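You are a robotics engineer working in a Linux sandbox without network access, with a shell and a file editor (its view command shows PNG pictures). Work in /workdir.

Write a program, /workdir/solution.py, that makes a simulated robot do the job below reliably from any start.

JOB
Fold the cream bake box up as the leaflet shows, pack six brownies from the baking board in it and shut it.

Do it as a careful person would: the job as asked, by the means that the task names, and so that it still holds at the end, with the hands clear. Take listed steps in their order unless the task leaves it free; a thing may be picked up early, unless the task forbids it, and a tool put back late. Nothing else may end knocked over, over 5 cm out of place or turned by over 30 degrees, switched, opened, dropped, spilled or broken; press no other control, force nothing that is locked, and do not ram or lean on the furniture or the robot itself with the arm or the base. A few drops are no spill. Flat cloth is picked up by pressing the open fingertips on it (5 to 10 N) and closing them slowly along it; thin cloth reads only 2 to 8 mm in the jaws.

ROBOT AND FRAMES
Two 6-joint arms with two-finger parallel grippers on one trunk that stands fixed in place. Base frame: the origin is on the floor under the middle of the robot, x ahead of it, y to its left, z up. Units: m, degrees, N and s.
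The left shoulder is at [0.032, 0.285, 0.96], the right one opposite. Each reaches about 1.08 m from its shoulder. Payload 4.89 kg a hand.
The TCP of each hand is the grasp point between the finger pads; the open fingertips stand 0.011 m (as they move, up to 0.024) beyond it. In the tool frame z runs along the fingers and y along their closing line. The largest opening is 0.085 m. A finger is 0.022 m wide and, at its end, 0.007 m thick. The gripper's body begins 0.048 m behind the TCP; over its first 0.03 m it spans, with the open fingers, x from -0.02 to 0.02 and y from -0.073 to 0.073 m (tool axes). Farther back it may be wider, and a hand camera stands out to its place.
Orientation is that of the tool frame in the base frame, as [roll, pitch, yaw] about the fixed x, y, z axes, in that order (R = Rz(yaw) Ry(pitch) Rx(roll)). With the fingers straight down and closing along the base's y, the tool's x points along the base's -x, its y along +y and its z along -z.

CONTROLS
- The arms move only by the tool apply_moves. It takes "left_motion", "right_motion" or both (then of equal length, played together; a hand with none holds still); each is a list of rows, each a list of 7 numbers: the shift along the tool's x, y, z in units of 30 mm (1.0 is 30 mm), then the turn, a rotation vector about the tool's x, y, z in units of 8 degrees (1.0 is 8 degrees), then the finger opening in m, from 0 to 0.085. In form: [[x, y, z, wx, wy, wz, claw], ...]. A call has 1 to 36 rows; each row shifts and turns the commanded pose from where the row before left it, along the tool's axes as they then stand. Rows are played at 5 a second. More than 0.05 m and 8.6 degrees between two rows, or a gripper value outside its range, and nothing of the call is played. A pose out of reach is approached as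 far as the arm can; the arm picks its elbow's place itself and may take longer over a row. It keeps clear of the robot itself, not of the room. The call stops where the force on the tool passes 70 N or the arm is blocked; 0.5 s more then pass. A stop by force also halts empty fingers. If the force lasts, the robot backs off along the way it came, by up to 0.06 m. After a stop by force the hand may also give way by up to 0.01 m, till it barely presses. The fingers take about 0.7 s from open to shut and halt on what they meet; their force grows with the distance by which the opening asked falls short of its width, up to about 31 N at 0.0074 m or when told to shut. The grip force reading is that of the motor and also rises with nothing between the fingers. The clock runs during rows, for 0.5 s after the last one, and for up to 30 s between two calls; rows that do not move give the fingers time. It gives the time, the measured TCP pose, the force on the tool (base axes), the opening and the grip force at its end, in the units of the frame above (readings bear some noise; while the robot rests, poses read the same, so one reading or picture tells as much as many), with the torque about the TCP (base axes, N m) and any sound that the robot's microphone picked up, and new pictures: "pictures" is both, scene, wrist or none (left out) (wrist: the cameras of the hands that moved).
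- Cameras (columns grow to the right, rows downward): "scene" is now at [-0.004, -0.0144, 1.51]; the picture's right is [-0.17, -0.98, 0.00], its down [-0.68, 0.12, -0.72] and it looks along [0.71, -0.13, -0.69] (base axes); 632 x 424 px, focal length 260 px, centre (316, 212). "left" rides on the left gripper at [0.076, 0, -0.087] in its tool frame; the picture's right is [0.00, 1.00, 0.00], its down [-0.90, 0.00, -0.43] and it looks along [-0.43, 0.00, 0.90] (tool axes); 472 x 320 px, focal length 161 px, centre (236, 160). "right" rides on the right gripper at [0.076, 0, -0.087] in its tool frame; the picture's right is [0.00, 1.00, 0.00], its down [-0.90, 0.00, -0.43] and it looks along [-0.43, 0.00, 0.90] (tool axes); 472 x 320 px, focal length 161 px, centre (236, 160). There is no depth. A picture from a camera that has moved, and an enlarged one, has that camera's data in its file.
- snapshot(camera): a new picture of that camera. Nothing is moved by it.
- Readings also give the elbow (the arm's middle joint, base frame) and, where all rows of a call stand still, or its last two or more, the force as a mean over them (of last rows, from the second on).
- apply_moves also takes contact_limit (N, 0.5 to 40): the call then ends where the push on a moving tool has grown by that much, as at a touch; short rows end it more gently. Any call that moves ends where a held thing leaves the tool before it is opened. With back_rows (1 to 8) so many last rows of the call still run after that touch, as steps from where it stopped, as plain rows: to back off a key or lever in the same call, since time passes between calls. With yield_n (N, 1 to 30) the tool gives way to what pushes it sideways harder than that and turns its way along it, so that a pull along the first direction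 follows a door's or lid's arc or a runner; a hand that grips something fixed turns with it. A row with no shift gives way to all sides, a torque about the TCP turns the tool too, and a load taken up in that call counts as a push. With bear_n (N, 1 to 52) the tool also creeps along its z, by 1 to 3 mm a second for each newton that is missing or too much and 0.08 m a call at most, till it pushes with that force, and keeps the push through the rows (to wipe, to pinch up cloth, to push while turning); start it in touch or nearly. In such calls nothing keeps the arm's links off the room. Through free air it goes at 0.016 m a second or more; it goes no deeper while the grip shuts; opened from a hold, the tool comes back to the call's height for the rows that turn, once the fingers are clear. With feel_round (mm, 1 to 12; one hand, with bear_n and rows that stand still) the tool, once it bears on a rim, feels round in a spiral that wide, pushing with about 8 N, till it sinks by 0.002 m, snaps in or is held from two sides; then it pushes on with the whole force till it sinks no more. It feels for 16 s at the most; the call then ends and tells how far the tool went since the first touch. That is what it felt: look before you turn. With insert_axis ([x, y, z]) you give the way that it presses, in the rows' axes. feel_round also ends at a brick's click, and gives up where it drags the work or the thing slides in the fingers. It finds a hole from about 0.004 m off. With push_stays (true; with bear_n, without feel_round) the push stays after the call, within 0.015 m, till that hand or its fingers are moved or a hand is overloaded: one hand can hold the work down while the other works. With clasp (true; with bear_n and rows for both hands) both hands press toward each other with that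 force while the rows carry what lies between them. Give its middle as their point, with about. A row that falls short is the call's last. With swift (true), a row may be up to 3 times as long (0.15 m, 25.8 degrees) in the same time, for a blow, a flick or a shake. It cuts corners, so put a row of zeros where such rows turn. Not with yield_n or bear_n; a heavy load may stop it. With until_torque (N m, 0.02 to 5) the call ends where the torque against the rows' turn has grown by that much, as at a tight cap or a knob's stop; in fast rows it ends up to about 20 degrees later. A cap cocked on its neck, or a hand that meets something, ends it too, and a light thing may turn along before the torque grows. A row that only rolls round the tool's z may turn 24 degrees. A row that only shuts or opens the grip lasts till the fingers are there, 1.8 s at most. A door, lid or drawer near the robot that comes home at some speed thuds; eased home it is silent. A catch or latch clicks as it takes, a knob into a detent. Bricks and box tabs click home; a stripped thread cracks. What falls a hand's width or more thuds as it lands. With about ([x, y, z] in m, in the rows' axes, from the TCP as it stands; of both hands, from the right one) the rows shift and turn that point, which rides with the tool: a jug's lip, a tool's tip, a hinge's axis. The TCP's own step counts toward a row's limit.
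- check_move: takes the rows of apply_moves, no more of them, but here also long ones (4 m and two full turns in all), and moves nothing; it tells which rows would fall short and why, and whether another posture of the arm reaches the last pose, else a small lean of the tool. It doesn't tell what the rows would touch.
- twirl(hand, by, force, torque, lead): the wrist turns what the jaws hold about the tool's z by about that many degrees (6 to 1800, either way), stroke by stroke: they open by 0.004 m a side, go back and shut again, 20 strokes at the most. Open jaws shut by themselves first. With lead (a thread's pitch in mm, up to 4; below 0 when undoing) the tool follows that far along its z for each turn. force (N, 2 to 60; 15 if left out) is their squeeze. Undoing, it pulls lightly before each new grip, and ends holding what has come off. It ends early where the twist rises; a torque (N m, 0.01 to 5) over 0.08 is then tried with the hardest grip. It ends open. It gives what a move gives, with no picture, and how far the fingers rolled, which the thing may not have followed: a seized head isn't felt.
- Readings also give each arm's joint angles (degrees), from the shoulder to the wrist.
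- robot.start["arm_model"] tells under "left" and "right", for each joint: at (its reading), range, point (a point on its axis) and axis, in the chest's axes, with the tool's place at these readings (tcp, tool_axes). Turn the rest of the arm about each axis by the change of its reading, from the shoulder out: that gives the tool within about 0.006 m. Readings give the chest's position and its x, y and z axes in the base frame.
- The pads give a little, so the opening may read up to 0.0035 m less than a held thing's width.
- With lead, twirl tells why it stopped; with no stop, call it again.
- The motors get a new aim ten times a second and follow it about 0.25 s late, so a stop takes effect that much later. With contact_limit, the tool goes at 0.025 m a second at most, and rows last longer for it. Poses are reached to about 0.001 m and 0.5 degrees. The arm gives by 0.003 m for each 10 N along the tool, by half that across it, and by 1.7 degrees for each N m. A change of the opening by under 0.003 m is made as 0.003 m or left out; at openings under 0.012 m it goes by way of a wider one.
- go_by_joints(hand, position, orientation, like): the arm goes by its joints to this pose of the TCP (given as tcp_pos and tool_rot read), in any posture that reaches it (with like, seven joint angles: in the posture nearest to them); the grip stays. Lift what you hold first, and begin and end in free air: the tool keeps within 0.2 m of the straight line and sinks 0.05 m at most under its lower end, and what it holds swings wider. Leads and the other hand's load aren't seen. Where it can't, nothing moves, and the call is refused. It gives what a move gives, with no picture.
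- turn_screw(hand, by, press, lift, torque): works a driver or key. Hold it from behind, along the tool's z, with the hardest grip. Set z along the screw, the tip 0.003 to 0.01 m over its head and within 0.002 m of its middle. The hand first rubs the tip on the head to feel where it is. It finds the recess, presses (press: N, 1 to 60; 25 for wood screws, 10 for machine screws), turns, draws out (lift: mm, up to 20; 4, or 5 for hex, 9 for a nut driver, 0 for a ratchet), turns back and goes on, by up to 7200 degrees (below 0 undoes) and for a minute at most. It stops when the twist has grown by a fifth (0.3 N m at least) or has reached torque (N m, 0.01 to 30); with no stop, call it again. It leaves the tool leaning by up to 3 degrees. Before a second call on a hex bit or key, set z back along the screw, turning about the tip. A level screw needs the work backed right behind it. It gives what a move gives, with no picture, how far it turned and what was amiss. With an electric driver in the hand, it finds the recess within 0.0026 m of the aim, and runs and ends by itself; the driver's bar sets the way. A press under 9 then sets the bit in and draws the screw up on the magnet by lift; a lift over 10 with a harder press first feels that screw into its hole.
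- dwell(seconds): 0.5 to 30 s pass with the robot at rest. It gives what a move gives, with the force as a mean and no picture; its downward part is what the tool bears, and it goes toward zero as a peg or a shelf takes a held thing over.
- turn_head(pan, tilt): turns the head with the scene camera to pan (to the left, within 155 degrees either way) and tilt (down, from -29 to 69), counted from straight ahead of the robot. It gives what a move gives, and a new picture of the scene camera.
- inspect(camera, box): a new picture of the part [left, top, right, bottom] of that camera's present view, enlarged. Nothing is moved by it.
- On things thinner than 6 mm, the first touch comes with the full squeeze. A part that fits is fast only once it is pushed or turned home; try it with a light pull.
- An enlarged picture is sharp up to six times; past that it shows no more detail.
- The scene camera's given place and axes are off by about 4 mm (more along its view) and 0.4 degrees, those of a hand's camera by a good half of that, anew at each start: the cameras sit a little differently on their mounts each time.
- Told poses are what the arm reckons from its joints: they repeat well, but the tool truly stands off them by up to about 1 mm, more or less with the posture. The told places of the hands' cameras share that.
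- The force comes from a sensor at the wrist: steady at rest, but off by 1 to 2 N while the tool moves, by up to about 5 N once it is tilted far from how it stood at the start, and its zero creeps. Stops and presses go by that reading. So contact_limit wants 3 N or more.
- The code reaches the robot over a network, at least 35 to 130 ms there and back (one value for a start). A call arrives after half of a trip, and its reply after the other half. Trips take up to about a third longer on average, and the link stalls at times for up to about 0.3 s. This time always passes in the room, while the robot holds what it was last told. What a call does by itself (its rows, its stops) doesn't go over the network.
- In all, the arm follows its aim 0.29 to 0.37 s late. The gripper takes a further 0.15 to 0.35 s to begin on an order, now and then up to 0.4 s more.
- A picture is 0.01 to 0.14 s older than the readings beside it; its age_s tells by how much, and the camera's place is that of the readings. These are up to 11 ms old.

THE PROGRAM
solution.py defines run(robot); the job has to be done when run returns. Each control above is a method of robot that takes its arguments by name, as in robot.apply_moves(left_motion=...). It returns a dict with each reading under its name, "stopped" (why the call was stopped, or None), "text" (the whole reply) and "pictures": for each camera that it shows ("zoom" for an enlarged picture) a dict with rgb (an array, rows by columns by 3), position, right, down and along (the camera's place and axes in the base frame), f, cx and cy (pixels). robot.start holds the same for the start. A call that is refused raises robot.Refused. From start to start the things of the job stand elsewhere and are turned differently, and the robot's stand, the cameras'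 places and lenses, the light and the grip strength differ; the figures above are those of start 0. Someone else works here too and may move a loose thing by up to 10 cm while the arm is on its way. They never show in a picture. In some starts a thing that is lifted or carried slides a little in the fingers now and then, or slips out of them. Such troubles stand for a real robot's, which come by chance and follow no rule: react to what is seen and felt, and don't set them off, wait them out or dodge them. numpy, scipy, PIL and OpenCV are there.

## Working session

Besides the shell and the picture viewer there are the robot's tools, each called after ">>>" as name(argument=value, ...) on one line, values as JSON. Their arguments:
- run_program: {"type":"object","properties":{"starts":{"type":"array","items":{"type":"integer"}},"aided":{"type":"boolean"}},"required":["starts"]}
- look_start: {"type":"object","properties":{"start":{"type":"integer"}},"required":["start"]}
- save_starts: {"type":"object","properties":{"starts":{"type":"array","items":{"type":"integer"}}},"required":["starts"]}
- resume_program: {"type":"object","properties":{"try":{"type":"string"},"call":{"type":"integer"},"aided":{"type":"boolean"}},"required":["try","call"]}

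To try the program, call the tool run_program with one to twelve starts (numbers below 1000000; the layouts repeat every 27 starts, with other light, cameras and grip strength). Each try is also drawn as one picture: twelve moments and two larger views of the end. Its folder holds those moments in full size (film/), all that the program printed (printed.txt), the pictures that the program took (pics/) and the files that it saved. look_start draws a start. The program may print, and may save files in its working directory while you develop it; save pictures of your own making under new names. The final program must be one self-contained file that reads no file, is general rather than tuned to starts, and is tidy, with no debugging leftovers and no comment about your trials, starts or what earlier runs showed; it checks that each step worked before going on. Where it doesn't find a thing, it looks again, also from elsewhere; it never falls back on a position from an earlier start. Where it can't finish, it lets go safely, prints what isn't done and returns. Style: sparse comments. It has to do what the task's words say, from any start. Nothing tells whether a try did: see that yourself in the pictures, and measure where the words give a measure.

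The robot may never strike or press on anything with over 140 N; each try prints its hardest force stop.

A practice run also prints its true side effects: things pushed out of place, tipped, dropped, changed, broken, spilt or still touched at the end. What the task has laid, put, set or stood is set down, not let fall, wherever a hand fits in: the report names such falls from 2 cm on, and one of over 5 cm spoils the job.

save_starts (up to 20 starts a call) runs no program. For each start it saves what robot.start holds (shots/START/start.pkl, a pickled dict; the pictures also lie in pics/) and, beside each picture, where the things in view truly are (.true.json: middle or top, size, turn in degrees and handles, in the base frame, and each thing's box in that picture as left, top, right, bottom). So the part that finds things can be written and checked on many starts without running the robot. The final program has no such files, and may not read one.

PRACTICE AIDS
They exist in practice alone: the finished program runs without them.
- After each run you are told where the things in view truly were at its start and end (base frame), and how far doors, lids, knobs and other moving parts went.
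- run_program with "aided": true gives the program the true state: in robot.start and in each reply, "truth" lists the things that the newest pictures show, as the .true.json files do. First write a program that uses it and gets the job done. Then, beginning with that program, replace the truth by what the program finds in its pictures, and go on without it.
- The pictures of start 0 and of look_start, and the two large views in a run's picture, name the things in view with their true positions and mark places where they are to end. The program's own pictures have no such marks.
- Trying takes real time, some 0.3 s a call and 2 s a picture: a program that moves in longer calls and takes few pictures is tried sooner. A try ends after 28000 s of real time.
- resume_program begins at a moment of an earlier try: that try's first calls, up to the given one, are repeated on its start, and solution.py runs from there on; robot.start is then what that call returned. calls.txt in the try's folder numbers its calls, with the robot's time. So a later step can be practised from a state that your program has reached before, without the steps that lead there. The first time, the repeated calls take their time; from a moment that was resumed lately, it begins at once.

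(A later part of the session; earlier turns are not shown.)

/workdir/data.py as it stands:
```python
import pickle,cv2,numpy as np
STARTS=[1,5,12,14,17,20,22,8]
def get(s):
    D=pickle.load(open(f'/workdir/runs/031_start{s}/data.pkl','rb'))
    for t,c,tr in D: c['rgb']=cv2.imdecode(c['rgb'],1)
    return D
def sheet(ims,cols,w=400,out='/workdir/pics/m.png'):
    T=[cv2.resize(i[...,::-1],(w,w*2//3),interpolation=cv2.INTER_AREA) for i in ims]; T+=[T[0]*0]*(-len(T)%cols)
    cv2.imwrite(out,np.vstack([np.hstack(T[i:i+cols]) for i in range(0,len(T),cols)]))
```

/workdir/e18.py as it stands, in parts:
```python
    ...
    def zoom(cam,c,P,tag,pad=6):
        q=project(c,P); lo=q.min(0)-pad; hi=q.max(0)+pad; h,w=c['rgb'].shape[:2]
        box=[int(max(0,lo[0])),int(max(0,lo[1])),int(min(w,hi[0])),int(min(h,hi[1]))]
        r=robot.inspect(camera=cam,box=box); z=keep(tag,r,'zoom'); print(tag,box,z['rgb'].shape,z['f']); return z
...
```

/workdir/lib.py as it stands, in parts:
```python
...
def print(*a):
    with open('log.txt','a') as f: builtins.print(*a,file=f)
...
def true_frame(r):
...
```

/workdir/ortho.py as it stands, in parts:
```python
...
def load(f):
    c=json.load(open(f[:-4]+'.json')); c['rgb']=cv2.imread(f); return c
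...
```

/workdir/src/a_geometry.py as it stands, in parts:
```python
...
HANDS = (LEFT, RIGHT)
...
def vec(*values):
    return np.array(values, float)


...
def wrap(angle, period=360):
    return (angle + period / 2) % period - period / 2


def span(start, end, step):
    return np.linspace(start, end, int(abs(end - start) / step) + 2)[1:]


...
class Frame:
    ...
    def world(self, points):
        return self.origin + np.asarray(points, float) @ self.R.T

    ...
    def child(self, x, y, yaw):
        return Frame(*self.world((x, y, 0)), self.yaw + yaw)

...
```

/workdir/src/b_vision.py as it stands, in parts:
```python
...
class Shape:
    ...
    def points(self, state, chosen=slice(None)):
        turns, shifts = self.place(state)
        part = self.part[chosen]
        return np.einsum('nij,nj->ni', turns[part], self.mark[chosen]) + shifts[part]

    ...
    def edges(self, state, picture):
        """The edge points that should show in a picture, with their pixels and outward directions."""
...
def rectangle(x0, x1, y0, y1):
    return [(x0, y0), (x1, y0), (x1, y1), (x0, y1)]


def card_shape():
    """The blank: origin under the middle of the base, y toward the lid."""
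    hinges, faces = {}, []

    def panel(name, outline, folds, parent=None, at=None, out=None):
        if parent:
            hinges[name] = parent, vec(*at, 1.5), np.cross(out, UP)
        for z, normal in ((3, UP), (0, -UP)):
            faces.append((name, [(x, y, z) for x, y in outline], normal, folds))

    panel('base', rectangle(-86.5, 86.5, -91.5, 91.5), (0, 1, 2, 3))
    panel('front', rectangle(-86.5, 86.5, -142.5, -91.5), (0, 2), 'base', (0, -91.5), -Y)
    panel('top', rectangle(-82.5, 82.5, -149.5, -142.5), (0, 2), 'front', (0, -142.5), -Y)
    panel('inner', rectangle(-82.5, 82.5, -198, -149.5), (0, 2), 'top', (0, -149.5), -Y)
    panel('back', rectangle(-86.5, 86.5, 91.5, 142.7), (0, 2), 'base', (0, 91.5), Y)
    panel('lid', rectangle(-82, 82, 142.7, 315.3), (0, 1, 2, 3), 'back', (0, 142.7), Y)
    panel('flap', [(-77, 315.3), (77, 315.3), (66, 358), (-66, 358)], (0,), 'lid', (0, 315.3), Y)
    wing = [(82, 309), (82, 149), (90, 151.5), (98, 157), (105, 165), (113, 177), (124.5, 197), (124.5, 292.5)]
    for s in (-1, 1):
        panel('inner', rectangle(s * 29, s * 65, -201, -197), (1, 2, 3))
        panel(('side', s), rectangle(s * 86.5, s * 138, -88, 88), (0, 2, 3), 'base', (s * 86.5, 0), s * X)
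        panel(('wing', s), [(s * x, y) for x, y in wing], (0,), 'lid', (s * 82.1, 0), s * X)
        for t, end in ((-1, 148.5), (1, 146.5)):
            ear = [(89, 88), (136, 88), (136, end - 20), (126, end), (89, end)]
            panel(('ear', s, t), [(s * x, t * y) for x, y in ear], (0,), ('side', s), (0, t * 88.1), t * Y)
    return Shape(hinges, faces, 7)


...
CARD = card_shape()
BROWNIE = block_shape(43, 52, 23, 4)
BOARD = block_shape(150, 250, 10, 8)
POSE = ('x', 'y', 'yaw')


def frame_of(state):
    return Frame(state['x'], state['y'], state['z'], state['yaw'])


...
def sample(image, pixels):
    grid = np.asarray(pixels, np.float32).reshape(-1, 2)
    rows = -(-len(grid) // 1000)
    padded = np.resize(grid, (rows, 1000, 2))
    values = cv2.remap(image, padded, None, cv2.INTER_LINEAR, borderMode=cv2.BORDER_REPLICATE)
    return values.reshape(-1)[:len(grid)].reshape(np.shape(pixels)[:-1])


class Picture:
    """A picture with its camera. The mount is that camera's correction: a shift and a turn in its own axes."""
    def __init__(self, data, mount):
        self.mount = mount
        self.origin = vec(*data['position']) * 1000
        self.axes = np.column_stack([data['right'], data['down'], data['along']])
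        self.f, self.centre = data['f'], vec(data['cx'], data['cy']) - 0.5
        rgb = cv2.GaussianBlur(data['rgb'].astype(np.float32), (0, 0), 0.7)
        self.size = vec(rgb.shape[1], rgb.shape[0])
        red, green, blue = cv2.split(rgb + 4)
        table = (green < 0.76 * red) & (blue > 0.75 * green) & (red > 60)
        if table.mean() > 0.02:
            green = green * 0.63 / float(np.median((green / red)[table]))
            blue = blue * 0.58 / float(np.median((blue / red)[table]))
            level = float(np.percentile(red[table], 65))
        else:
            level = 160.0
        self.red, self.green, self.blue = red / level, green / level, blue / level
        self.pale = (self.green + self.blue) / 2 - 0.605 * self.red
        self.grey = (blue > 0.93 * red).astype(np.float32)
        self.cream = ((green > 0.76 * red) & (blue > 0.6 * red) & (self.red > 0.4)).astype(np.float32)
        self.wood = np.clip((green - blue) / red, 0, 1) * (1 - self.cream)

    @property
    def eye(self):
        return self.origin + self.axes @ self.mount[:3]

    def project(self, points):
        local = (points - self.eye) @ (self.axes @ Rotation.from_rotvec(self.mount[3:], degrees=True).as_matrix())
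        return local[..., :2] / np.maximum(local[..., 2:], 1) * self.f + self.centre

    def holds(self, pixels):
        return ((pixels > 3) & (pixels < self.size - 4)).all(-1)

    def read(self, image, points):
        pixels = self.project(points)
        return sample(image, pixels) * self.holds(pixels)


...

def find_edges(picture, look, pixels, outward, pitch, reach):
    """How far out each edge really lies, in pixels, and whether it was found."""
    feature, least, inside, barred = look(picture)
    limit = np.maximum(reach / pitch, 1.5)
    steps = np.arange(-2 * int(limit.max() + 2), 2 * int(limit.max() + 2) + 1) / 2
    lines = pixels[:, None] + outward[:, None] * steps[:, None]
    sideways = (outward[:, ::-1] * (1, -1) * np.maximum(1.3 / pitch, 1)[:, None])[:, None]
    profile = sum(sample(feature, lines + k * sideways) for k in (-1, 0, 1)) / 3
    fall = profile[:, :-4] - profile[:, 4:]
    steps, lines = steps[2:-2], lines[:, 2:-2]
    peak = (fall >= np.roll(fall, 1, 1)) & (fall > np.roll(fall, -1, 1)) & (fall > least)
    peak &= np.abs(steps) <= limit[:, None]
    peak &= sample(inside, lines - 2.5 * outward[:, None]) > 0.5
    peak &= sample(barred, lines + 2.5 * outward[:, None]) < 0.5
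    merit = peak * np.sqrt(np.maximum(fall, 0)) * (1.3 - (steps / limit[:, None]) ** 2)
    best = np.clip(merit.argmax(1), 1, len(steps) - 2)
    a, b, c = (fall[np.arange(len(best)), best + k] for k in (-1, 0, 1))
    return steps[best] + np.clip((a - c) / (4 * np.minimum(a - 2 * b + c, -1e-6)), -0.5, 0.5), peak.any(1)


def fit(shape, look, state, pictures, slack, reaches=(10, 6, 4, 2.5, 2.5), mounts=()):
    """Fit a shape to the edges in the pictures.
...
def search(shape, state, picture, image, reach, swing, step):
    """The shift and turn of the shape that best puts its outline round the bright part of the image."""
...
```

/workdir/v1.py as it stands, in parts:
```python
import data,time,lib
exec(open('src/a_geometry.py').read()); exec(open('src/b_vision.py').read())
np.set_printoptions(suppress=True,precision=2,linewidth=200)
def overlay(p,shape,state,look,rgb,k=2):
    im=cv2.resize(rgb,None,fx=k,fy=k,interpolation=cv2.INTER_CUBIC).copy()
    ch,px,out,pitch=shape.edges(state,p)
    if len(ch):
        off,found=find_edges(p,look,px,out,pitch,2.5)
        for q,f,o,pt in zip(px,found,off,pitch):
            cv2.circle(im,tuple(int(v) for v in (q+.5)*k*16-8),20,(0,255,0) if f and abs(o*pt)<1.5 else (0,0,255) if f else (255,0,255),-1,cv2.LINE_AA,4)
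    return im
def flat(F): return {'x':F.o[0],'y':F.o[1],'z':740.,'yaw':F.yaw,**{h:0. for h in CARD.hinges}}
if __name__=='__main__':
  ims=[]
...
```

View /workdir/pics/m.png

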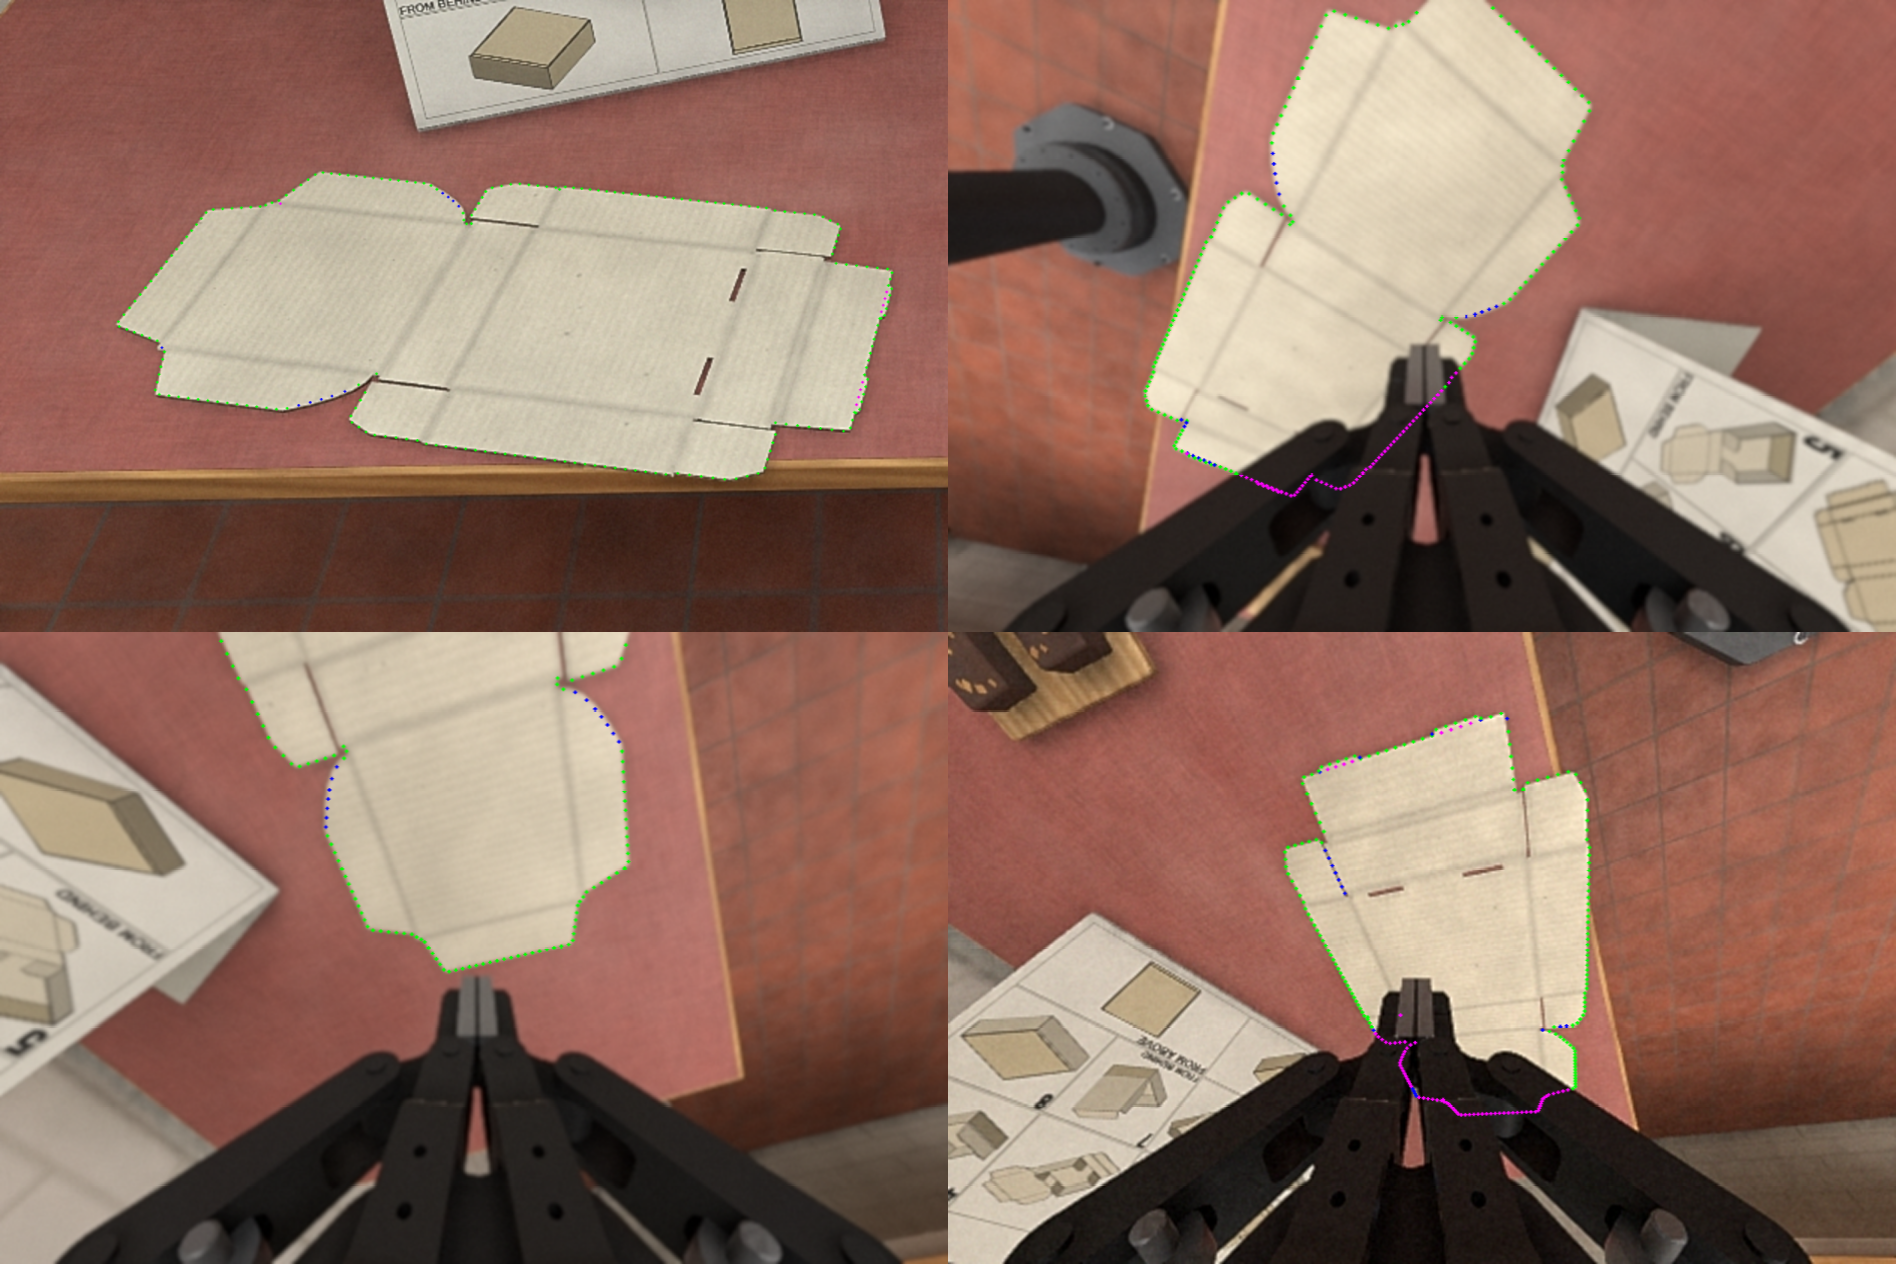

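```bash
cd /workdir
python3 - <<'EOF'
import re
s=open('src/b_vision.py').read()
s=s.replace("self.grey = (blue > 0.93 * red).astype(np.float32)","self.grey = ((blue > 0.93 * red) & (red < 245)).astype(np.float32)")
open('src/b_vision.py','w').write(s)
EOF
cat > v2.py <<'EOF'
from v1 import *
def truthF(D):
    T={}
    for _,_,tr in D:
        for t in tr or []: T[t['name']]=t
    return lib.true_frame({'truth':list(T.values())})
def calib(s,verbose=True):
    D=data.get(s); F=truthF(D)
    M={k:np.zeros(6) for k in('scene','left','right')}
    P=[Picture(c,M[t if t in M else 'scene' if t in('blank','board') else 'right']) for t,c,_ in D]
    st={**flat(F),'x':820.,'y':150.,'yaw':0.}
    st=search(CARD,st,P[0],P[0].cream*(1-P[0].grey),260,180,20)
    e=lambda st: vec(st['x']-F.o[0],st['y']-F.o[1],wrap(st['yaw']-F.yaw))
    e0=e(st); st=flat(F)
    st,_=fit(CARD,card_look,st,[P[1]],dict(x=30,y=30,yaw=10),(20,12,6,3)); e1=e(st)
    use=[P[i] for i in(1,3,4,5,6)]
    mounts=[(M['scene'],vec(4,4,8,.4,.4,.4))]+[(M[h],vec(2.3,2.3,5,.25,.25,.25)) for h in HANDS]
    st,sup=fit(CARD,card_look,st,use,dict(x=30,y=30,yaw=10),(20,14,10,6,4,2.5,2.5),mounts)
    if verbose: print(s,e0,e1,e(st),sum(sup.values())); print('    ',*M.values())
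    return D,P,M,st,F
if __name__=='__main__':
  R={}; ims=[]
  for s in data.STARTS:
    D,P,M,st,F=calib(s)
    for i in(1,3,4,5,6):
        ch,px,out,pitch=CARD.edges(st,P[i]); off,found=find_edges(P[i],card_look,px,out,pitch,4)
        for c,o,f,pt in zip(ch,off,found,pitch):
            if f:
                w=CARD.points(st,[c])[0]; o3=frame_of(st).R@CARD.out[c]
                k=((P[i].project(w+o3)-P[i].project(w))@out[list(ch).index(c)])
                R.setdefault(c,[]).append(o/k)
    if s in (1,22): ims+=[D[0][1]['rgb'],np.dstack([P[0].cream*255,P[0].cream*(1-P[0].grey)*255,P[0].grey*255]).astype(np.uint8)]
  G={}
  for c in sorted(R):
      key=(CARD.parts[CARD.part[c]],tuple(CARD.out[c][:2].round(2)))
      G.setdefault(key,[]).append((CARD.mark[c][:2].round(1),np.median(R[c])))
  for k,v in G.items():
      print(k[0],np.array(k[1]),len(v),'%.1f'%np.median([x[1] for x in v]), [(*x[0].tolist(),round(float(x[1]),1)) for x in v] if k[0]==('wing',1) and len(v)<5 else '')
  data.sheet(ims,2,632)
EOF
python3 v2.py
```

```text
1 [13.19  6.31 -0.79] [10.9   1.51 -0.05] [-0.6   0.22  0.32] [949. 783.]
     [ 0.48  1.83  3.62 -0.32  0.   -0.37] [ 0.5  -0.22  1.84  0.04 -0.03 -0.1 ] [ 0.94 -0.04 -5.19 -0.1   0.03 -0.13]
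5 [-2.97 -1.61  2.69] [-10.98  -5.2    0.51] [-0.3  -0.19  0.04] [931. 778.]
     [-1.47 -1.1  -3.71  0.37  0.13  0.12] [-0.46  0.77  3.44 -0.07 -0.11 -0.15] [ 1.48  0.61 -1.87  0.1   0.05  0.13]
12 [-4.96 -6.34 -1.41] [3.97 2.06 0.18] [0.18 0.52 0.11] [953. 843.]
     [ 0.47  0.5  -8.8  -0.1   0.13  0.01] [ 1.49 -1.67  5.46 -0.06  0.02 -0.27] [ 2.62 -0.25  1.02  0.03 -0.06 -0.26]
14 [ 5.07 -0.19 -0.21] [-0.38  2.7   0.04] [ 0.35 -0.46 -0.26] [986. 848.]
     [-3.24 -0.03  2.58  0.02  0.3   0.12] [ 2.65 -1.41  3.93 -0.18 -0.22  0.21] [ 0.86  1.01  1.4   0.02 -0.05  0.28]
17 [18.83 15.74  1.36] [10.12  9.63 -0.04] [-0.58  0.96 -0.26] [937. 820.]
     [-0.03  1.49 -3.84 -0.33  0.4  -0.07] [ 0.47  0.01  9.64 -0.12 -0.22  0.2 ] [ 1.24  1.96  3.18  0.04 -0.54  0.41]
20 [4.8  4.46 0.08] [1.16 1.5  0.19] [-0.79 -0.61  0.2 ] [950. 798.]
     [-1.34  2.73  4.03  0.07  0.15 -0.1 ] [-0.22 -1.34 -0.25  0.18 -0.03  0.07] [-0.81  0.53 -1.11  0.06 -0.08  0.09]
22 [-3.9   0.06 -0.11] [-7.14 -9.59  0.4 ] [0.01 1.2  0.07] [950. 769.]
     [-2.29  0.77  2.79  0.2  -0.34  0.26] [ 0.31 -1.73  3.29 -0.03  0.02 -0.35] [-0.35  1.16  3.06  0.06 -0.15  0.07]
8 [-22.75 -18.35  -0.09] [-17.4  -15.72   0.16] [-0.5   0.53  0.22] [1009.  813.]
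     [-3.95 -4.91 -1.07  0.4  -0.24 -0.28] [ 2.47 -0.61  0.65 -0.16 -0.2  -0.17] [ 1.84  1.02 -3.89 -0.03  0.15 -0.18]
front [ 0. -1.] 2 0.3 
front [-1.  0.] 7 1.4 
top [1. 0.] 1 1.0 
top [-1.  0.] 1 1.5 
inner [ 0. -1.] 33 0.5 
inner [1. 0.] 8 -0.4 
inner [-1.  0.] 8 -0.3 
back [0. 1.] 2 0.9 
lid [1. 0.] 3 0.6 
lid [0. 1.] 3 0.8 
lid [-1.  0.] 2 1.1 
flap [0.97 0.25] 6 0.1 
flap [0. 1.] 18 0.1 
flap [-0.97  0.25] 6 0.0 
('side', -1) [-1. -0.] 25 -0.2 
('side', -1) [-0.  1.] 1 0.7 
('wing', -1) [-0.3  -0.95] 1 -0.3 
('wing', -1) [-0.57 -0.82] 1 0.5 
('wing', -1) [-0.75 -0.66] 1 1.4 
('wing', -1) [-0.83 -0.55] 2 1.8 
('wing', -1) [-0.87 -0.5 ] 3 1.4 
('wing', -1) [-1. -0.] 13 0.4 
('wing', -1) [-0.36  0.93] 6 0.1 
('ear', -1, -1) [-1.  0.] 5 0.0 
('ear', -1, -1) [-0.89 -0.45] 3 -0.3 
('ear', -1, -1) [ 0. -1.] 5 -0.4 
('ear', -1, -1) [1. 0.] 1 -1.2 
('ear', -1, 1) [-1. -0.] 5 -0.2 
('ear', -1, 1) [-0.89  0.45] 3 -0.1 
('ear', -1, 1) [-0.  1.] 5 0.5 
('ear', -1, 1) [ 1. -0.] 1 -1.7 
('side', 1) [ 0. -1.] 1 0.5 
('side', 1) [1. 0.] 25 -0.2 
('side', 1) [0. 1.] 1 0.7 
('wing', 1) [ 0.3  -0.95] 1 0.7 [(86.0, 150.2, 0.7)]
('wing', 1) [ 0.57 -0.82] 1 0.5 [(94.0, 154.2, 0.5)]
('wing', 1) [ 0.75 -0.66] 1 1.3 [(101.5, 161.0, 1.3)]
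('wing', 1) [ 0.83 -0.55] 2 1.7 [(107.0, 168.0, 1.7), (111.0, 174.0, 1.7)]
('wing', 1) [ 0.87 -0.5 ] 3 1.5 [(114.9, 180.3, 1.6), (118.8, 187.0, 1.5), (122.6, 193.7, 0.8)]
('wing', 1) [1. 0.] 13 0.5 
('wing', 1) [0.36 0.93] 6 0.1 
('ear', 1, -1) [ 1. -0.] 5 -0.2 
('ear', 1, -1) [ 0.89 -0.45] 3 -0.4 
('ear', 1, -1) [-0. -1.] 5 -0.2 
('ear', 1, -1) [-1. -0.] 8 -2.1 
('ear', 1, 1) [1. 0.] 5 -0.3 
('ear', 1, 1) [0.89 0.45] 3 -0.1 
('ear', 1, 1) [0. 1.] 5 0.3 
('ear', 1, 1) [-1.  0.] 8 -1.3 
```

View /workdir/pics/m.png

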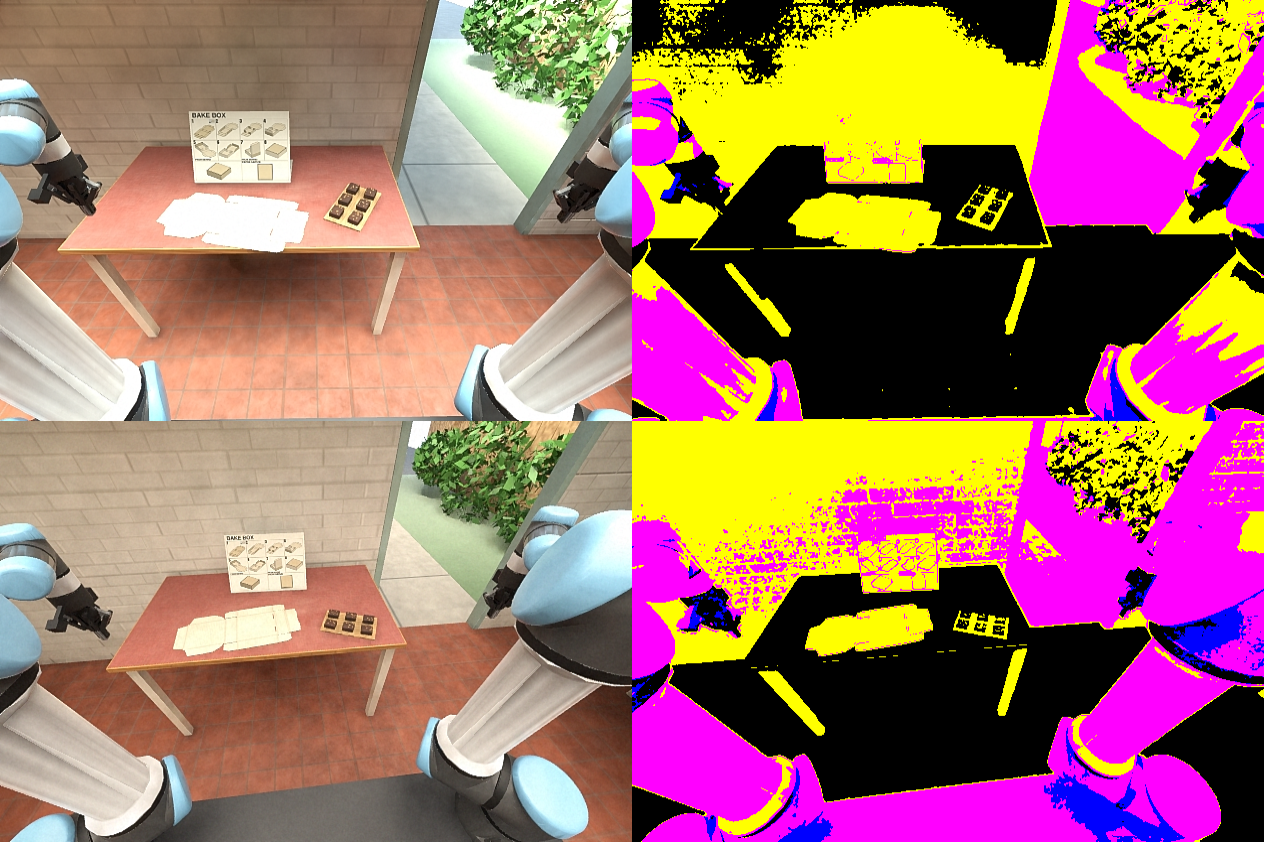

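```bash
cd /workdir; python3 - <<'EOF'
s=open('src/b_vision.py').read()
a=s.index("        table = (green < 0.76"); b=s.index("    @property\n    def eye")
s=s[:a]+'''        seen = self.project(TABLE_GRID)
        r, g, b = (sample(channel, seen) for channel in (red, green, blue))
        top = self.holds(seen) & (g < 0.76 * r) & (b > 0.75 * g) & (r > 50)
        if top.sum() > 20:
            r, g, b = r[top], g[top], b[top]
            level, tint = float(np.percentile(r, 65)), (0.63 / float(np.median(g / r)), 0.58 / float(np.median(b / r)))
        else:
            level, tint = 160.0, (1.0, 1.0)
        glare = red > 245
        self.red, self.green, self.blue = red, green, blue = red / level, green * tint[0] / level, blue * tint[1] / level
        self.pale = (green + blue) / 2 - 0.605 * red
        grey = (blue > 0.93 * red) & ~glare | (red < 0.42) & (blue > 0.72 * red)
        self.grey = cv2.morphologyEx(grey.astype(np.float32), cv2.MORPH_OPEN, np.ones((4, 4)))
        self.cream = ((self.pale > 0.12 * red) & (red > 0.4)).astype(np.float32) * (1 - self.grey)
        self.wood = np.clip((green - blue) / red, 0, 1)

'''+s[b:]
s=s.replace("POSE = ('x', 'y', 'yaw')\n","TABLE = 740.0\nTABLE_GRID = np.array([(x, y, TABLE) for x in range(690, 1060, 10) for y in range(-500, 500, 10)])\n")
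s=s.replace("wing = [(82, 309), (82, 149), (90, 151.5), (98, 157), (105, 165), (113, 177), (124.5, 197), (124.5, 292.5)]","wing = [(82, 309), (82, 148.5), (90, 151), (98.5, 156.5), (106.5, 164), (114.5, 176), (125, 196), (125, 292.5)]")
s=s.replace("rectangle(s * 29, s * 65, -201, -197), (1, 2, 3))","rectangle(s * 29, s * 65, -201.5, -197), (1, 2, 3))")
open('src/b_vision.py','w').write(s)
EOF
cat > v3.py <<'EOF'
from v2 import *
for s in data.STARTS:
    D,P,M,st,F=calib(s,False)
    tr=[t for d in D for t in d[2]]
    br=[t for t in tr if t['name']=='brownie'][0]; bo=[t for t in tr if 'board' in t['name']]
    def col(p,pts): 
        r,g,b=(p.read(c,pts) for c in(p.red,p.green,p.blue)); k=r>0
        return np.array([np.median(r[k]),np.median(g[k]/r[k]),np.median(b[k]/r[k])])
    g=np.array([(x,y,0) for x in range(-15,16,3) for y in range(-15,16,3)])
    B=Frame(*(np.array(br['centre'])*1000+(0,0,11.5)),br['yaw'])
    C=np.array(list({tuple(t['centre']) for t in tr if t['name']=='brownie'}))*1000; m=C.mean(0); 
    Bo=Frame(m[0],m[1],750,br['yaw']); line=np.array([(x,y,0) for x in(-5,0,5) for y in range(-100,100,5)])
    print(s,'cream',col(P[1],frame_of(st).world(g*3)),col(P[6],frame_of(st).world(g*3)),'brownie',col(P[2],B.world(g)),col(P[7],B.world(g)),'board',col(P[2],Bo.world(line)),col(P[7],Bo.world(line)))
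print(br,bo[:1],{t['name'] for t in tr})
import json
ims=[]
for f in ['020_start2/pics/023','020_start2/pics/100','029_start2/pics/276','030_start2/pics/']:
    import glob; f=sorted(glob.glob(f'runs/{f}*zoom.png'))[-1]
    c=json.load(open(f[:-3]+'json')); c['rgb']=cv2.imread(f)[...,::-1].copy(); p=Picture(c,np.zeros(6))
    ims+=[c['rgb'],(np.dstack([p.cream,np.clip(p.pale*2.5,0,1),p.grey])*255).astype(np.uint8),(np.dstack([np.clip(p.wood*3,0,1)]*3)*255).astype(np.uint8)]
data.sheet(ims,3,480)
EOF
python3 v3.py
```

```text
1 cream [1.26 0.97 1.  ] [1.31 0.95 0.92] brownie [0.54 0.76 0.68] [0.49 0.75 0.65] board [1.   0.84 0.62] [0.95 0.8  0.59]
5 cream [1.37 0.94 0.85] [1.38 0.95 0.86] brownie [0.52 0.79 0.71] [0.48 0.75 0.66] board [0.56 0.79 0.67] [0.87 0.79 0.58]
12 cream [1.28 0.93 0.83] [1.35 0.92 0.82] brownie [0.53 0.77 0.68] [0.49 0.75 0.65] board [0.98 0.81 0.63] [1.08 0.82 0.63]
14 cream [1.37 0.95 0.86] [1.47 0.95 0.86] brownie [0.62 0.78 0.68] [0.77 0.78 0.66] board [1.11 0.83 0.64] [1.4  0.87 0.68]
17 cream [1.35 0.94 0.85] [1.33 0.94 0.85] brownie [0.5  0.77 0.68] [0.5  0.77 0.66] board [0.97 0.8  0.57] [0.89 0.8  0.58]
20 cream [1.47 0.98 0.91] [1.41 0.96 0.88] brownie [0.54 0.78 0.69] [0.55 0.76 0.67] board [1.   0.81 0.63] [1.1  0.81 0.62]
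22 cream [1.18 1.01 0.95] [1.24 0.92 0.84] brownie [0.58 0.76 0.66] [0.57 0.74 0.65] board [0.62 0.77 0.62] [0.96 0.8  0.6 ]
8 cream [1.35 0.94 0.85] [1.32 0.95 0.85] brownie [0.57 0.76 0.66] [0.55 0.74 0.63] board [0.58 0.78 0.64] [0.97 0.81 0.6 ]
{'name': 'brownie', 'centre': [0.839, -0.112, 0.761], 'size': [0.043, 0.052, 0.023], 'yaw': -172.0, 'tilt': 0, 'foot_top_z': [0.75, 0.773]} [{'name': 'baking board', 'centre': [0.814, -0.2, 0.745], 'size': [0.15, 0.25, 0.01], 'yaw': -172.0, 'tilt': 0, 'foot_top_z': [0.74, 0.75]}] {'cream bake box left lid wing', 'cream bake box', 'cream bake box lid', 'cream bake box back wall', 'cream bake box inside', 'baking board', 'cream bake box lid flap', 'cream bake box left back ear', 'cream bake box right side', 'cream bake box inner wall', 'cream bake box wall top', 'cream bake box left front ear', 'cream bake box front wall', 'cream bake box right back ear', 'cream bake box right lid wing', 'cream bake box left side', 'cream bake box right front ear', 'brownie'}
```

View /workdir/pics/m.png

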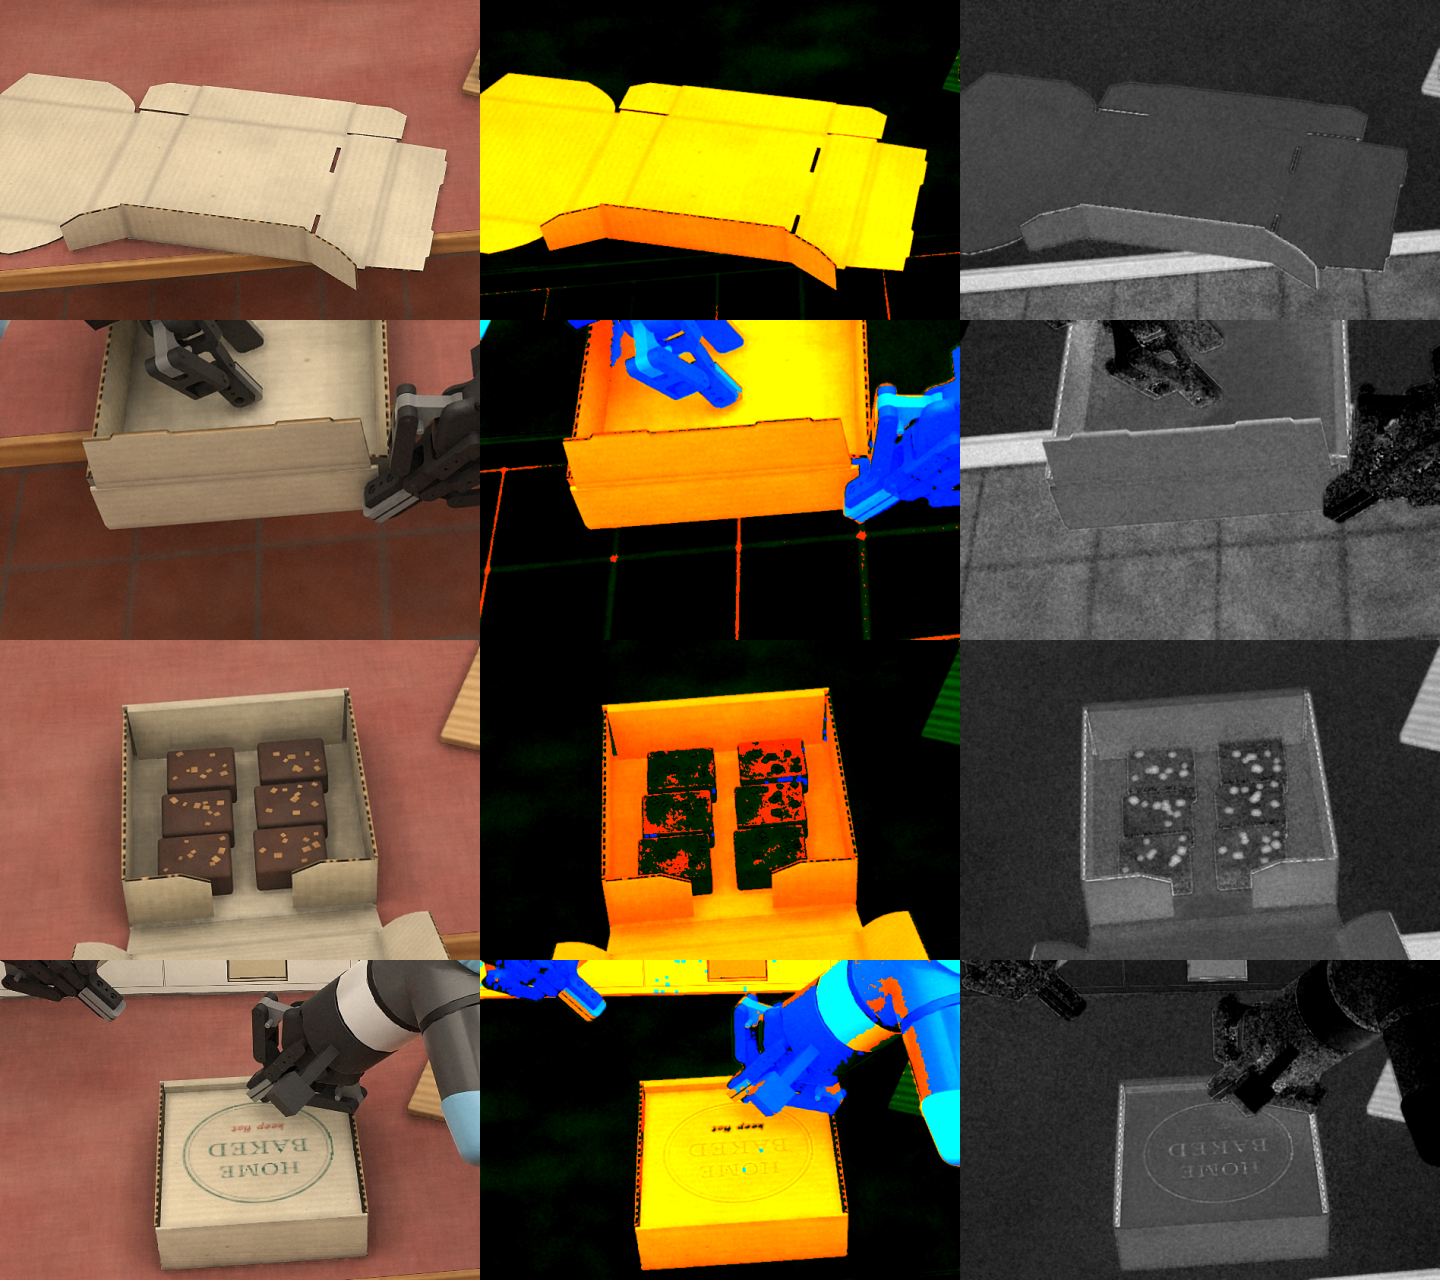

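```bash
cd /workdir; python3 - <<'EOF'
s=open('src/b_vision.py').read()
s=s.replace("        glare = red > 245\n","")
s=s.replace("grey = (blue > 0.93 * red) & ~glare | (red < 0.42) & (blue > 0.72 * red)","grey = blue > red * np.interp(red, (0.3, 0.6, 0.95, 1.1), (0.72, 0.9, 0.95, 1.1))")
s=s.replace("(self.pale > 0.12 * red)","(self.pale > 0.16 * red)")
s=s.replace("        self.wood = np.clip((green - blue) / red, 0, 1)\n","""        self.wood = np.clip((green - blue) / red, 0, 1)
        self.brown = np.clip((0.85 - red) / 0.2, 0, 1) * (green > 0.68 * red) * (self.pale < 0.19 * red) * (1 - self.grey)
""")
s=s.replace('''def find_edges(''','''def brownie_look(picture):
    return -picture.green, 0.07, (picture.red < 0.8) * (1 - picture.grey), picture.grey


def board_look(picture):
    return picture.green - 0.63 * picture.red, 0.04, (picture.wood > 0.11).astype(np.float32), picture.grey


def find_edges(''')
s+='''def share_found(support, parts=None):
    expected, found = sum(count for part, count in support.items() if parts is None or part in parts)
    return found / max(expected, 8)


def find_table_edge(picture, guess, reach, swing, step):
    """The table's near edge as a frame whose x points into the table, and how well its wooden rim shows."""
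    lengths = np.arange(-400, 401, 10.0)
    depths = np.arange(-reach, reach + 0.1, step)
    grid = np.stack(np.meshgrid(depths + RIM, lengths, [0.0], indexing='ij'), -1)[:, :, 0]
    width = max(2.5, 1.5 * step)
    best = 0, guess
    for yaw in span(-swing, swing, step / 6):
        frame = guess.child(0, 0, yaw)
        points = frame.world(grid)
        rim, top = (picture.read(picture.wood, points + k * width * frame.R[:, 0]) for k in (-1, 1))
        valid = (rim > 0) & (top > 0) & (top < 0.2)
        scores = (np.clip(rim - top, 0, 0.3) * valid).sum(1) / max(valid.sum(1).max(), 20)
        if scores.max() > best[0]:
            best = scores.max(), frame.child(depths[scores.argmax()], 0, 0)
    return best[1], best[0]


def fit_brownie(guess, pictures, reach):
    """The brownie near the guess, or None."""
    rough = search(BROWNIE, guess, pictures[0], pictures[0].brown, reach, 90, 3)
    fits = [fit(BROWNIE, brownie_look, {**rough, 'yaw': rough['yaw'] + extra}, pictures,
                {'x': 10, 'y': 10, 'yaw': 20}, (7, 5, 3, 2.5)) for extra in (0, 90)]
    state, support = max(fits, key=lambda result: share_found(result[1]))
    top = frame_of(state).world([(x, y, 23) for x in range(-18, 19, 4) for y in range(-22, 23, 4)])
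    brown = pictures[0].read(pictures[0].brown, top).mean()
    return {**state, 'support': share_found(support)} if brown > 0.45 and share_found(support) > 0.3 else None


def find_brownies(picture, table, floor_at):
    """All brownies in the picture; floor_at gives the height of what lies under a point."""
    grid = table.world(np.stack(np.meshgrid(np.arange(0, 560, 3.0), np.arange(-900, 600, 3.0), [20.0]), -1)[:, :, 0])
    brown = cv2.GaussianBlur(picture.read(picture.brown, grid).astype(np.float32), (0, 0), 4.5)
    found = []
    for _ in range(14):
        spot = np.unravel_index(brown.argmax(), brown.shape)
        if brown[spot] < 0.4:
            break
        x, y, _ = grid[spot]
        state = fit_brownie({'x': x, 'y': y, 'z': floor_at(grid[spot]), 'yaw': 0.0}, [picture], 15)
        if state and all(np.hypot(state['x'] - other['x'], state['y'] - other['y']) > 35 for other in found):
            found.append(state)
        brown[np.linalg.norm(grid - grid[spot], axis=-1) < 40] = 0
    return found


def find_board(picture, guess, reach):
    wood = np.clip((picture.wood - 0.08) / 0.08, 0, 1) * (1 - picture.cream)
    rough = search(BOARD, guess, picture, np.maximum(wood, picture.brown).astype(np.float32), reach, 90, 12)
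    state, support = fit(BOARD, board_look, rough, [picture], {'x': 20, 'y': 20, 'yaw': 10}, (14, 10, 6, 4))
    return state, share_found(support)


'''
s=s.replace("TABLE = 740.0\n","TABLE = 740.0\nRIM = 8.0\n")
open('src/b_vision.py','w').write(s)
EOF
cat > v4.py <<'EOF'
from v2 import *
ims=[]
for s in data.STARTS:
    D,P,M,st,F=calib(s,False)
    tr=[t for d in D for t in d[2]]
    t0=time.time()
    T,q=find_table_edge(P[0],Frame(st['x']-130,st['y'],TABLE,0),190,60,5); T2,q2=find_table_edge(P[1],T,10,2,1)
    print(s,'edge',T.origin[:2],round(T.yaw,1),round(q,2),T2.origin[:2],round(T2.yaw,2),round(q2,2),'%.1f'%(time.time()-t0))
    C={tuple(t['centre']):t for t in tr if t['name']=='brownie'}; bo=[t for t in tr if 'board' in t['name']][0]
    t0=time.time()
    g=T2.child(180,-420,0)
    b,q=find_board(P[0],dict(x=g.origin[0],y=g.origin[1],z=TABLE,yaw=0.),240)
    b2,q2=find_board(P[2],b,24)
    print('   board',*[(vec(b['x'],b['y'],0)-np.array(bo['centre'])*1000)[:2] for b in(b,b2)],round(wrap(b2['yaw']-bo['yaw'],180),1),round(q,2),round(q2,2),'%.1f'%(time.time()-t0))
    for i in(2,7,8):
        t0=time.time(); Bs=find_brownies(P[i],T2,lambda p:750.); E=[]
        for b in Bs:
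            t=min(C.values(),key=lambda t:np.hypot(t['centre'][0]*1000-b['x'],t['centre'][1]*1000-b['y']))
            E.append('%.1f,%.1f,%.0f(%.2f)'%(b['x']-t['centre'][0]*1000,b['y']-t['centre'][1]*1000,wrap(b['yaw']-t['yaw'],180),b['support']))
        print('   ',D[i][0],*E,'%.1f'%(time.time()-t0))
        if s in(5,14):
            im=D[i][1]['rgb']
            for b in Bs: im=overlay(P[i],BROWNIE,b,brownie_look,im,1)
            ims.append(im)
data.sheet(ims,3,632)
EOF
python3 v4.py
```

```text
1 edge [666.23 224.34] 0.4 0.13 [667.23 224.35] 0.33 0.17 0.1
   board [ 9.2  -2.43] [ 9.34 -3.77] 0.2 0.91 0.7 0.6
    board 1.7,1.2,3(0.92) 2.2,0.9,3(0.94) 3.3,-0.4,-0(0.83) 1.6,0.6,3(0.95) 1.6,0.5,3(0.92) 2.8,-0.1,3(0.89) 0.4
    cakes 100.0,12.0,67(0.37) 0.0,0.4,5(0.86) 2.0,0.4,-0(0.89) -1.3,2.3,1(0.93) 175.1,26.6,-64(0.32) -1.8,1.7,0(1.00) 1.0,1.1,-1(0.75) 192.0,-15.8,-59(0.39) 0.6,-0.2,1(1.00) 0.5
    hover 98.5,923.5,-68(0.50) 0.3
5 edge [612.59 231.65] -0.4 0.15 [617.59 231.65] -0.01 0.14 0.1
   board [4.83 0.  ] [ 7.66 -0.47] -0.3 0.86 0.7 0.4
    board -0.0,0.4,-0(0.88) -1.1,1.3,-0(0.96) -2.4,1.3,0(0.91) 0.0,0.5,-1(0.75) 0.4,0.4,-0(0.89) 0.6,1.2,-0(0.73) 37.2,-4.4,2(0.57) 0.5
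    cakes 0.3,0.4,1(0.68) 0.2,-0.1,-1(0.86) 0.1,1.6,0(0.88) -1.6,0.6,-1(1.00) -1.8,2.1,-0(0.79) -1.8,1.7,1(1.00) 0.3
    hover 0.8,-0.0,-0(0.75) 2.3,-1.3,-84(0.51) 0.3,0.3,-0(0.86) -1.8,4.6,1(0.64) 0.5
12 edge [615.02 316.46] 0.4 0.18 [618.02 316.47] 0.17 0.18 0.1
   board [ 6.69 -1.74] [ 7.37 -2.42] 0.4 0.7 0.66 0.4
    board 1.7,2.0,7(0.72) 1.6,1.3,6(0.75) 1.2,-0.1,-0(0.58) 1.5,1.4,7(0.78) 0.2,1.2,6(0.78) 2.4,1.5,6(0.75) 0.4
    cakes 243.7,-245.4,75(0.47) -0.2,2.2,-1(0.91) 206.0,-195.2,75(0.48) 1.5,0.6,0(1.00) -0.4,1.0,-0(1.00) 0.7,0.1,1(1.00) 0.4,2.5,0(0.90) 218.6,-20.4,-49(0.62) 2.4,1.2,1(0.92) 0.5
    hover 156.9,-376.1,57(0.30) 0.5
14 edge [604.23 293.39] -45.1 0.17 [602.82 294.81] -45.18 0.2 0.1
   board [7.02 0.25] [6.87 0.3 ] -0.4 0.69 0.67 0.6
    board 2.2,1.0,-0(0.93) 2.0,1.5,-0(0.82) 2.7,0.2,-1(0.77) 2.0,0.7,0(0.96) 0.4,1.7,-1(0.96) 2.5,0.5,-0(0.79) -32.6,2.5,1(0.52) 0.3
    cakes -1.6,-1.4,1(0.91) 1.4,-3.1,0(0.88) -1.2,-2.0,0(0.90) 531.0,93.6,-50(0.50) 0.4
    hover 2.9,-4.0,1(0.60) -0.5,-4.5,-0(0.56) 3.1,-2.0,-0(0.91) 4.5,-3.6,-3(0.59) 3.1,-4.8,4(0.63) 4.0,-2.2,0(0.84) 368.7,319.4,-56(0.30) 0.4
17 edge [660.6  235.32] 0.4 0.12 [667.6  235.28] -0.31 0.1 0.1
   board [2.92 0.5 ] [ 4.81 -0.03] -0.6 0.72 0.5 0.4
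    board -3.8,1.7,-6(0.80) -2.5,2.2,-5(0.83) -2.8,2.2,-5(0.75) -1.7,1.6,-4(0.82) -2.5,1.8,-6(0.78) -3.1,1.9,-7(0.77) 0.5
    cakes 0.9,-0.3,0(0.98) -0.7,1.6,-1(0.95) -1.8,2.5,-0(0.83) 0.0,0.5,-1(0.85) -1.0,1.8,-0(1.00) 5.9,3.3,-1(0.59) 242.9,-92.4,82(0.42) 0.4
    hover 0.3
20 edge [614.38 204.69] 0.4 0.17 [617.38 204.7 ] 0.17 0.17 0.1
   board [ 4.96 -4.62] [ 4.75 -5.61] 0.6 0.68 0.62 0.5
    board 0.6,-1.5,5(0.80) -0.1,-1.4,7(0.77) 0.6,-0.3,-4(0.80) -0.1,-0.7,5(0.78) -0.5,-0.9,5(0.77) -0.3,-1.3,5(0.78) 0.4
    cakes 150.8,-55.0,19(0.31) 171.1,-135.5,76(0.38) -1.2,0.8,1(0.89) 74.0,-29.8,5(0.39) -1.5,0.1,-0(1.00) 1.0,-0.3,0(0.86) 0.5
    hover 0.4
22 edge [663.95 191.21] 0.4 0.15 [667.95 191.21] 0.01 0.17 0.1
   board [6.97 0.23] [ 9.19 -0.96] 0.3 0.86 0.68 0.5
    board 1.8,1.2,0(0.98) 1.8,2.3,0(0.96) 2.3,1.3,-0(0.89) 2.4,1.9,0(0.91) 2.4,0.6,1(0.77) 1.9,2.1,3(0.92) -33.7,15.9,-1(0.52) 0.5
    cakes 2.8,2.0,2(0.77) 370.2,-130.7,76(0.30) 1.1,2.1,0(0.82) 0.2,1.0,1(1.00) 0.5,2.9,1(0.83) 3.8,1.6,-0(0.77) 2.9,-0.2,-0(1.00) 254.4,-29.8,-62(0.64) 0.4
    hover 291.2,-25.6,26(0.39) 324.0,-381.7,68(0.34) 0.5
8 edge [617.48 250.03] 0.4 0.16 [617.48 250.03] 0.17 0.18 0.1
   board [6.67 1.74] [4.57 3.13] 0.0 0.88 0.58 0.5
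    board 1.5,2.7,-6(0.80) 1.0,3.2,-5(0.85) 2.6,2.7,-3(0.85) -0.5,3.2,-3(0.77) -0.5,2.4,-1(0.92) 2.0,3.6,0(0.86) 0.5
    cakes -0.8,0.2,-0(0.91) -3.0,0.9,2(0.93) -3.5,1.3,1(0.91) -3.5,0.2,-1(0.80) -0.9,1.7,0(0.83) -0.4,1.2,1(1.00) 0.3
    hover 340.8,99.5,-12(0.36) -1.1,3.0,-1(0.67) 262.3,203.6,-72(0.34) 0.2,0.5,1(0.84) -2.9,2.0,7(0.62) -1.4,-0.5,0(0.75) 0.5
```

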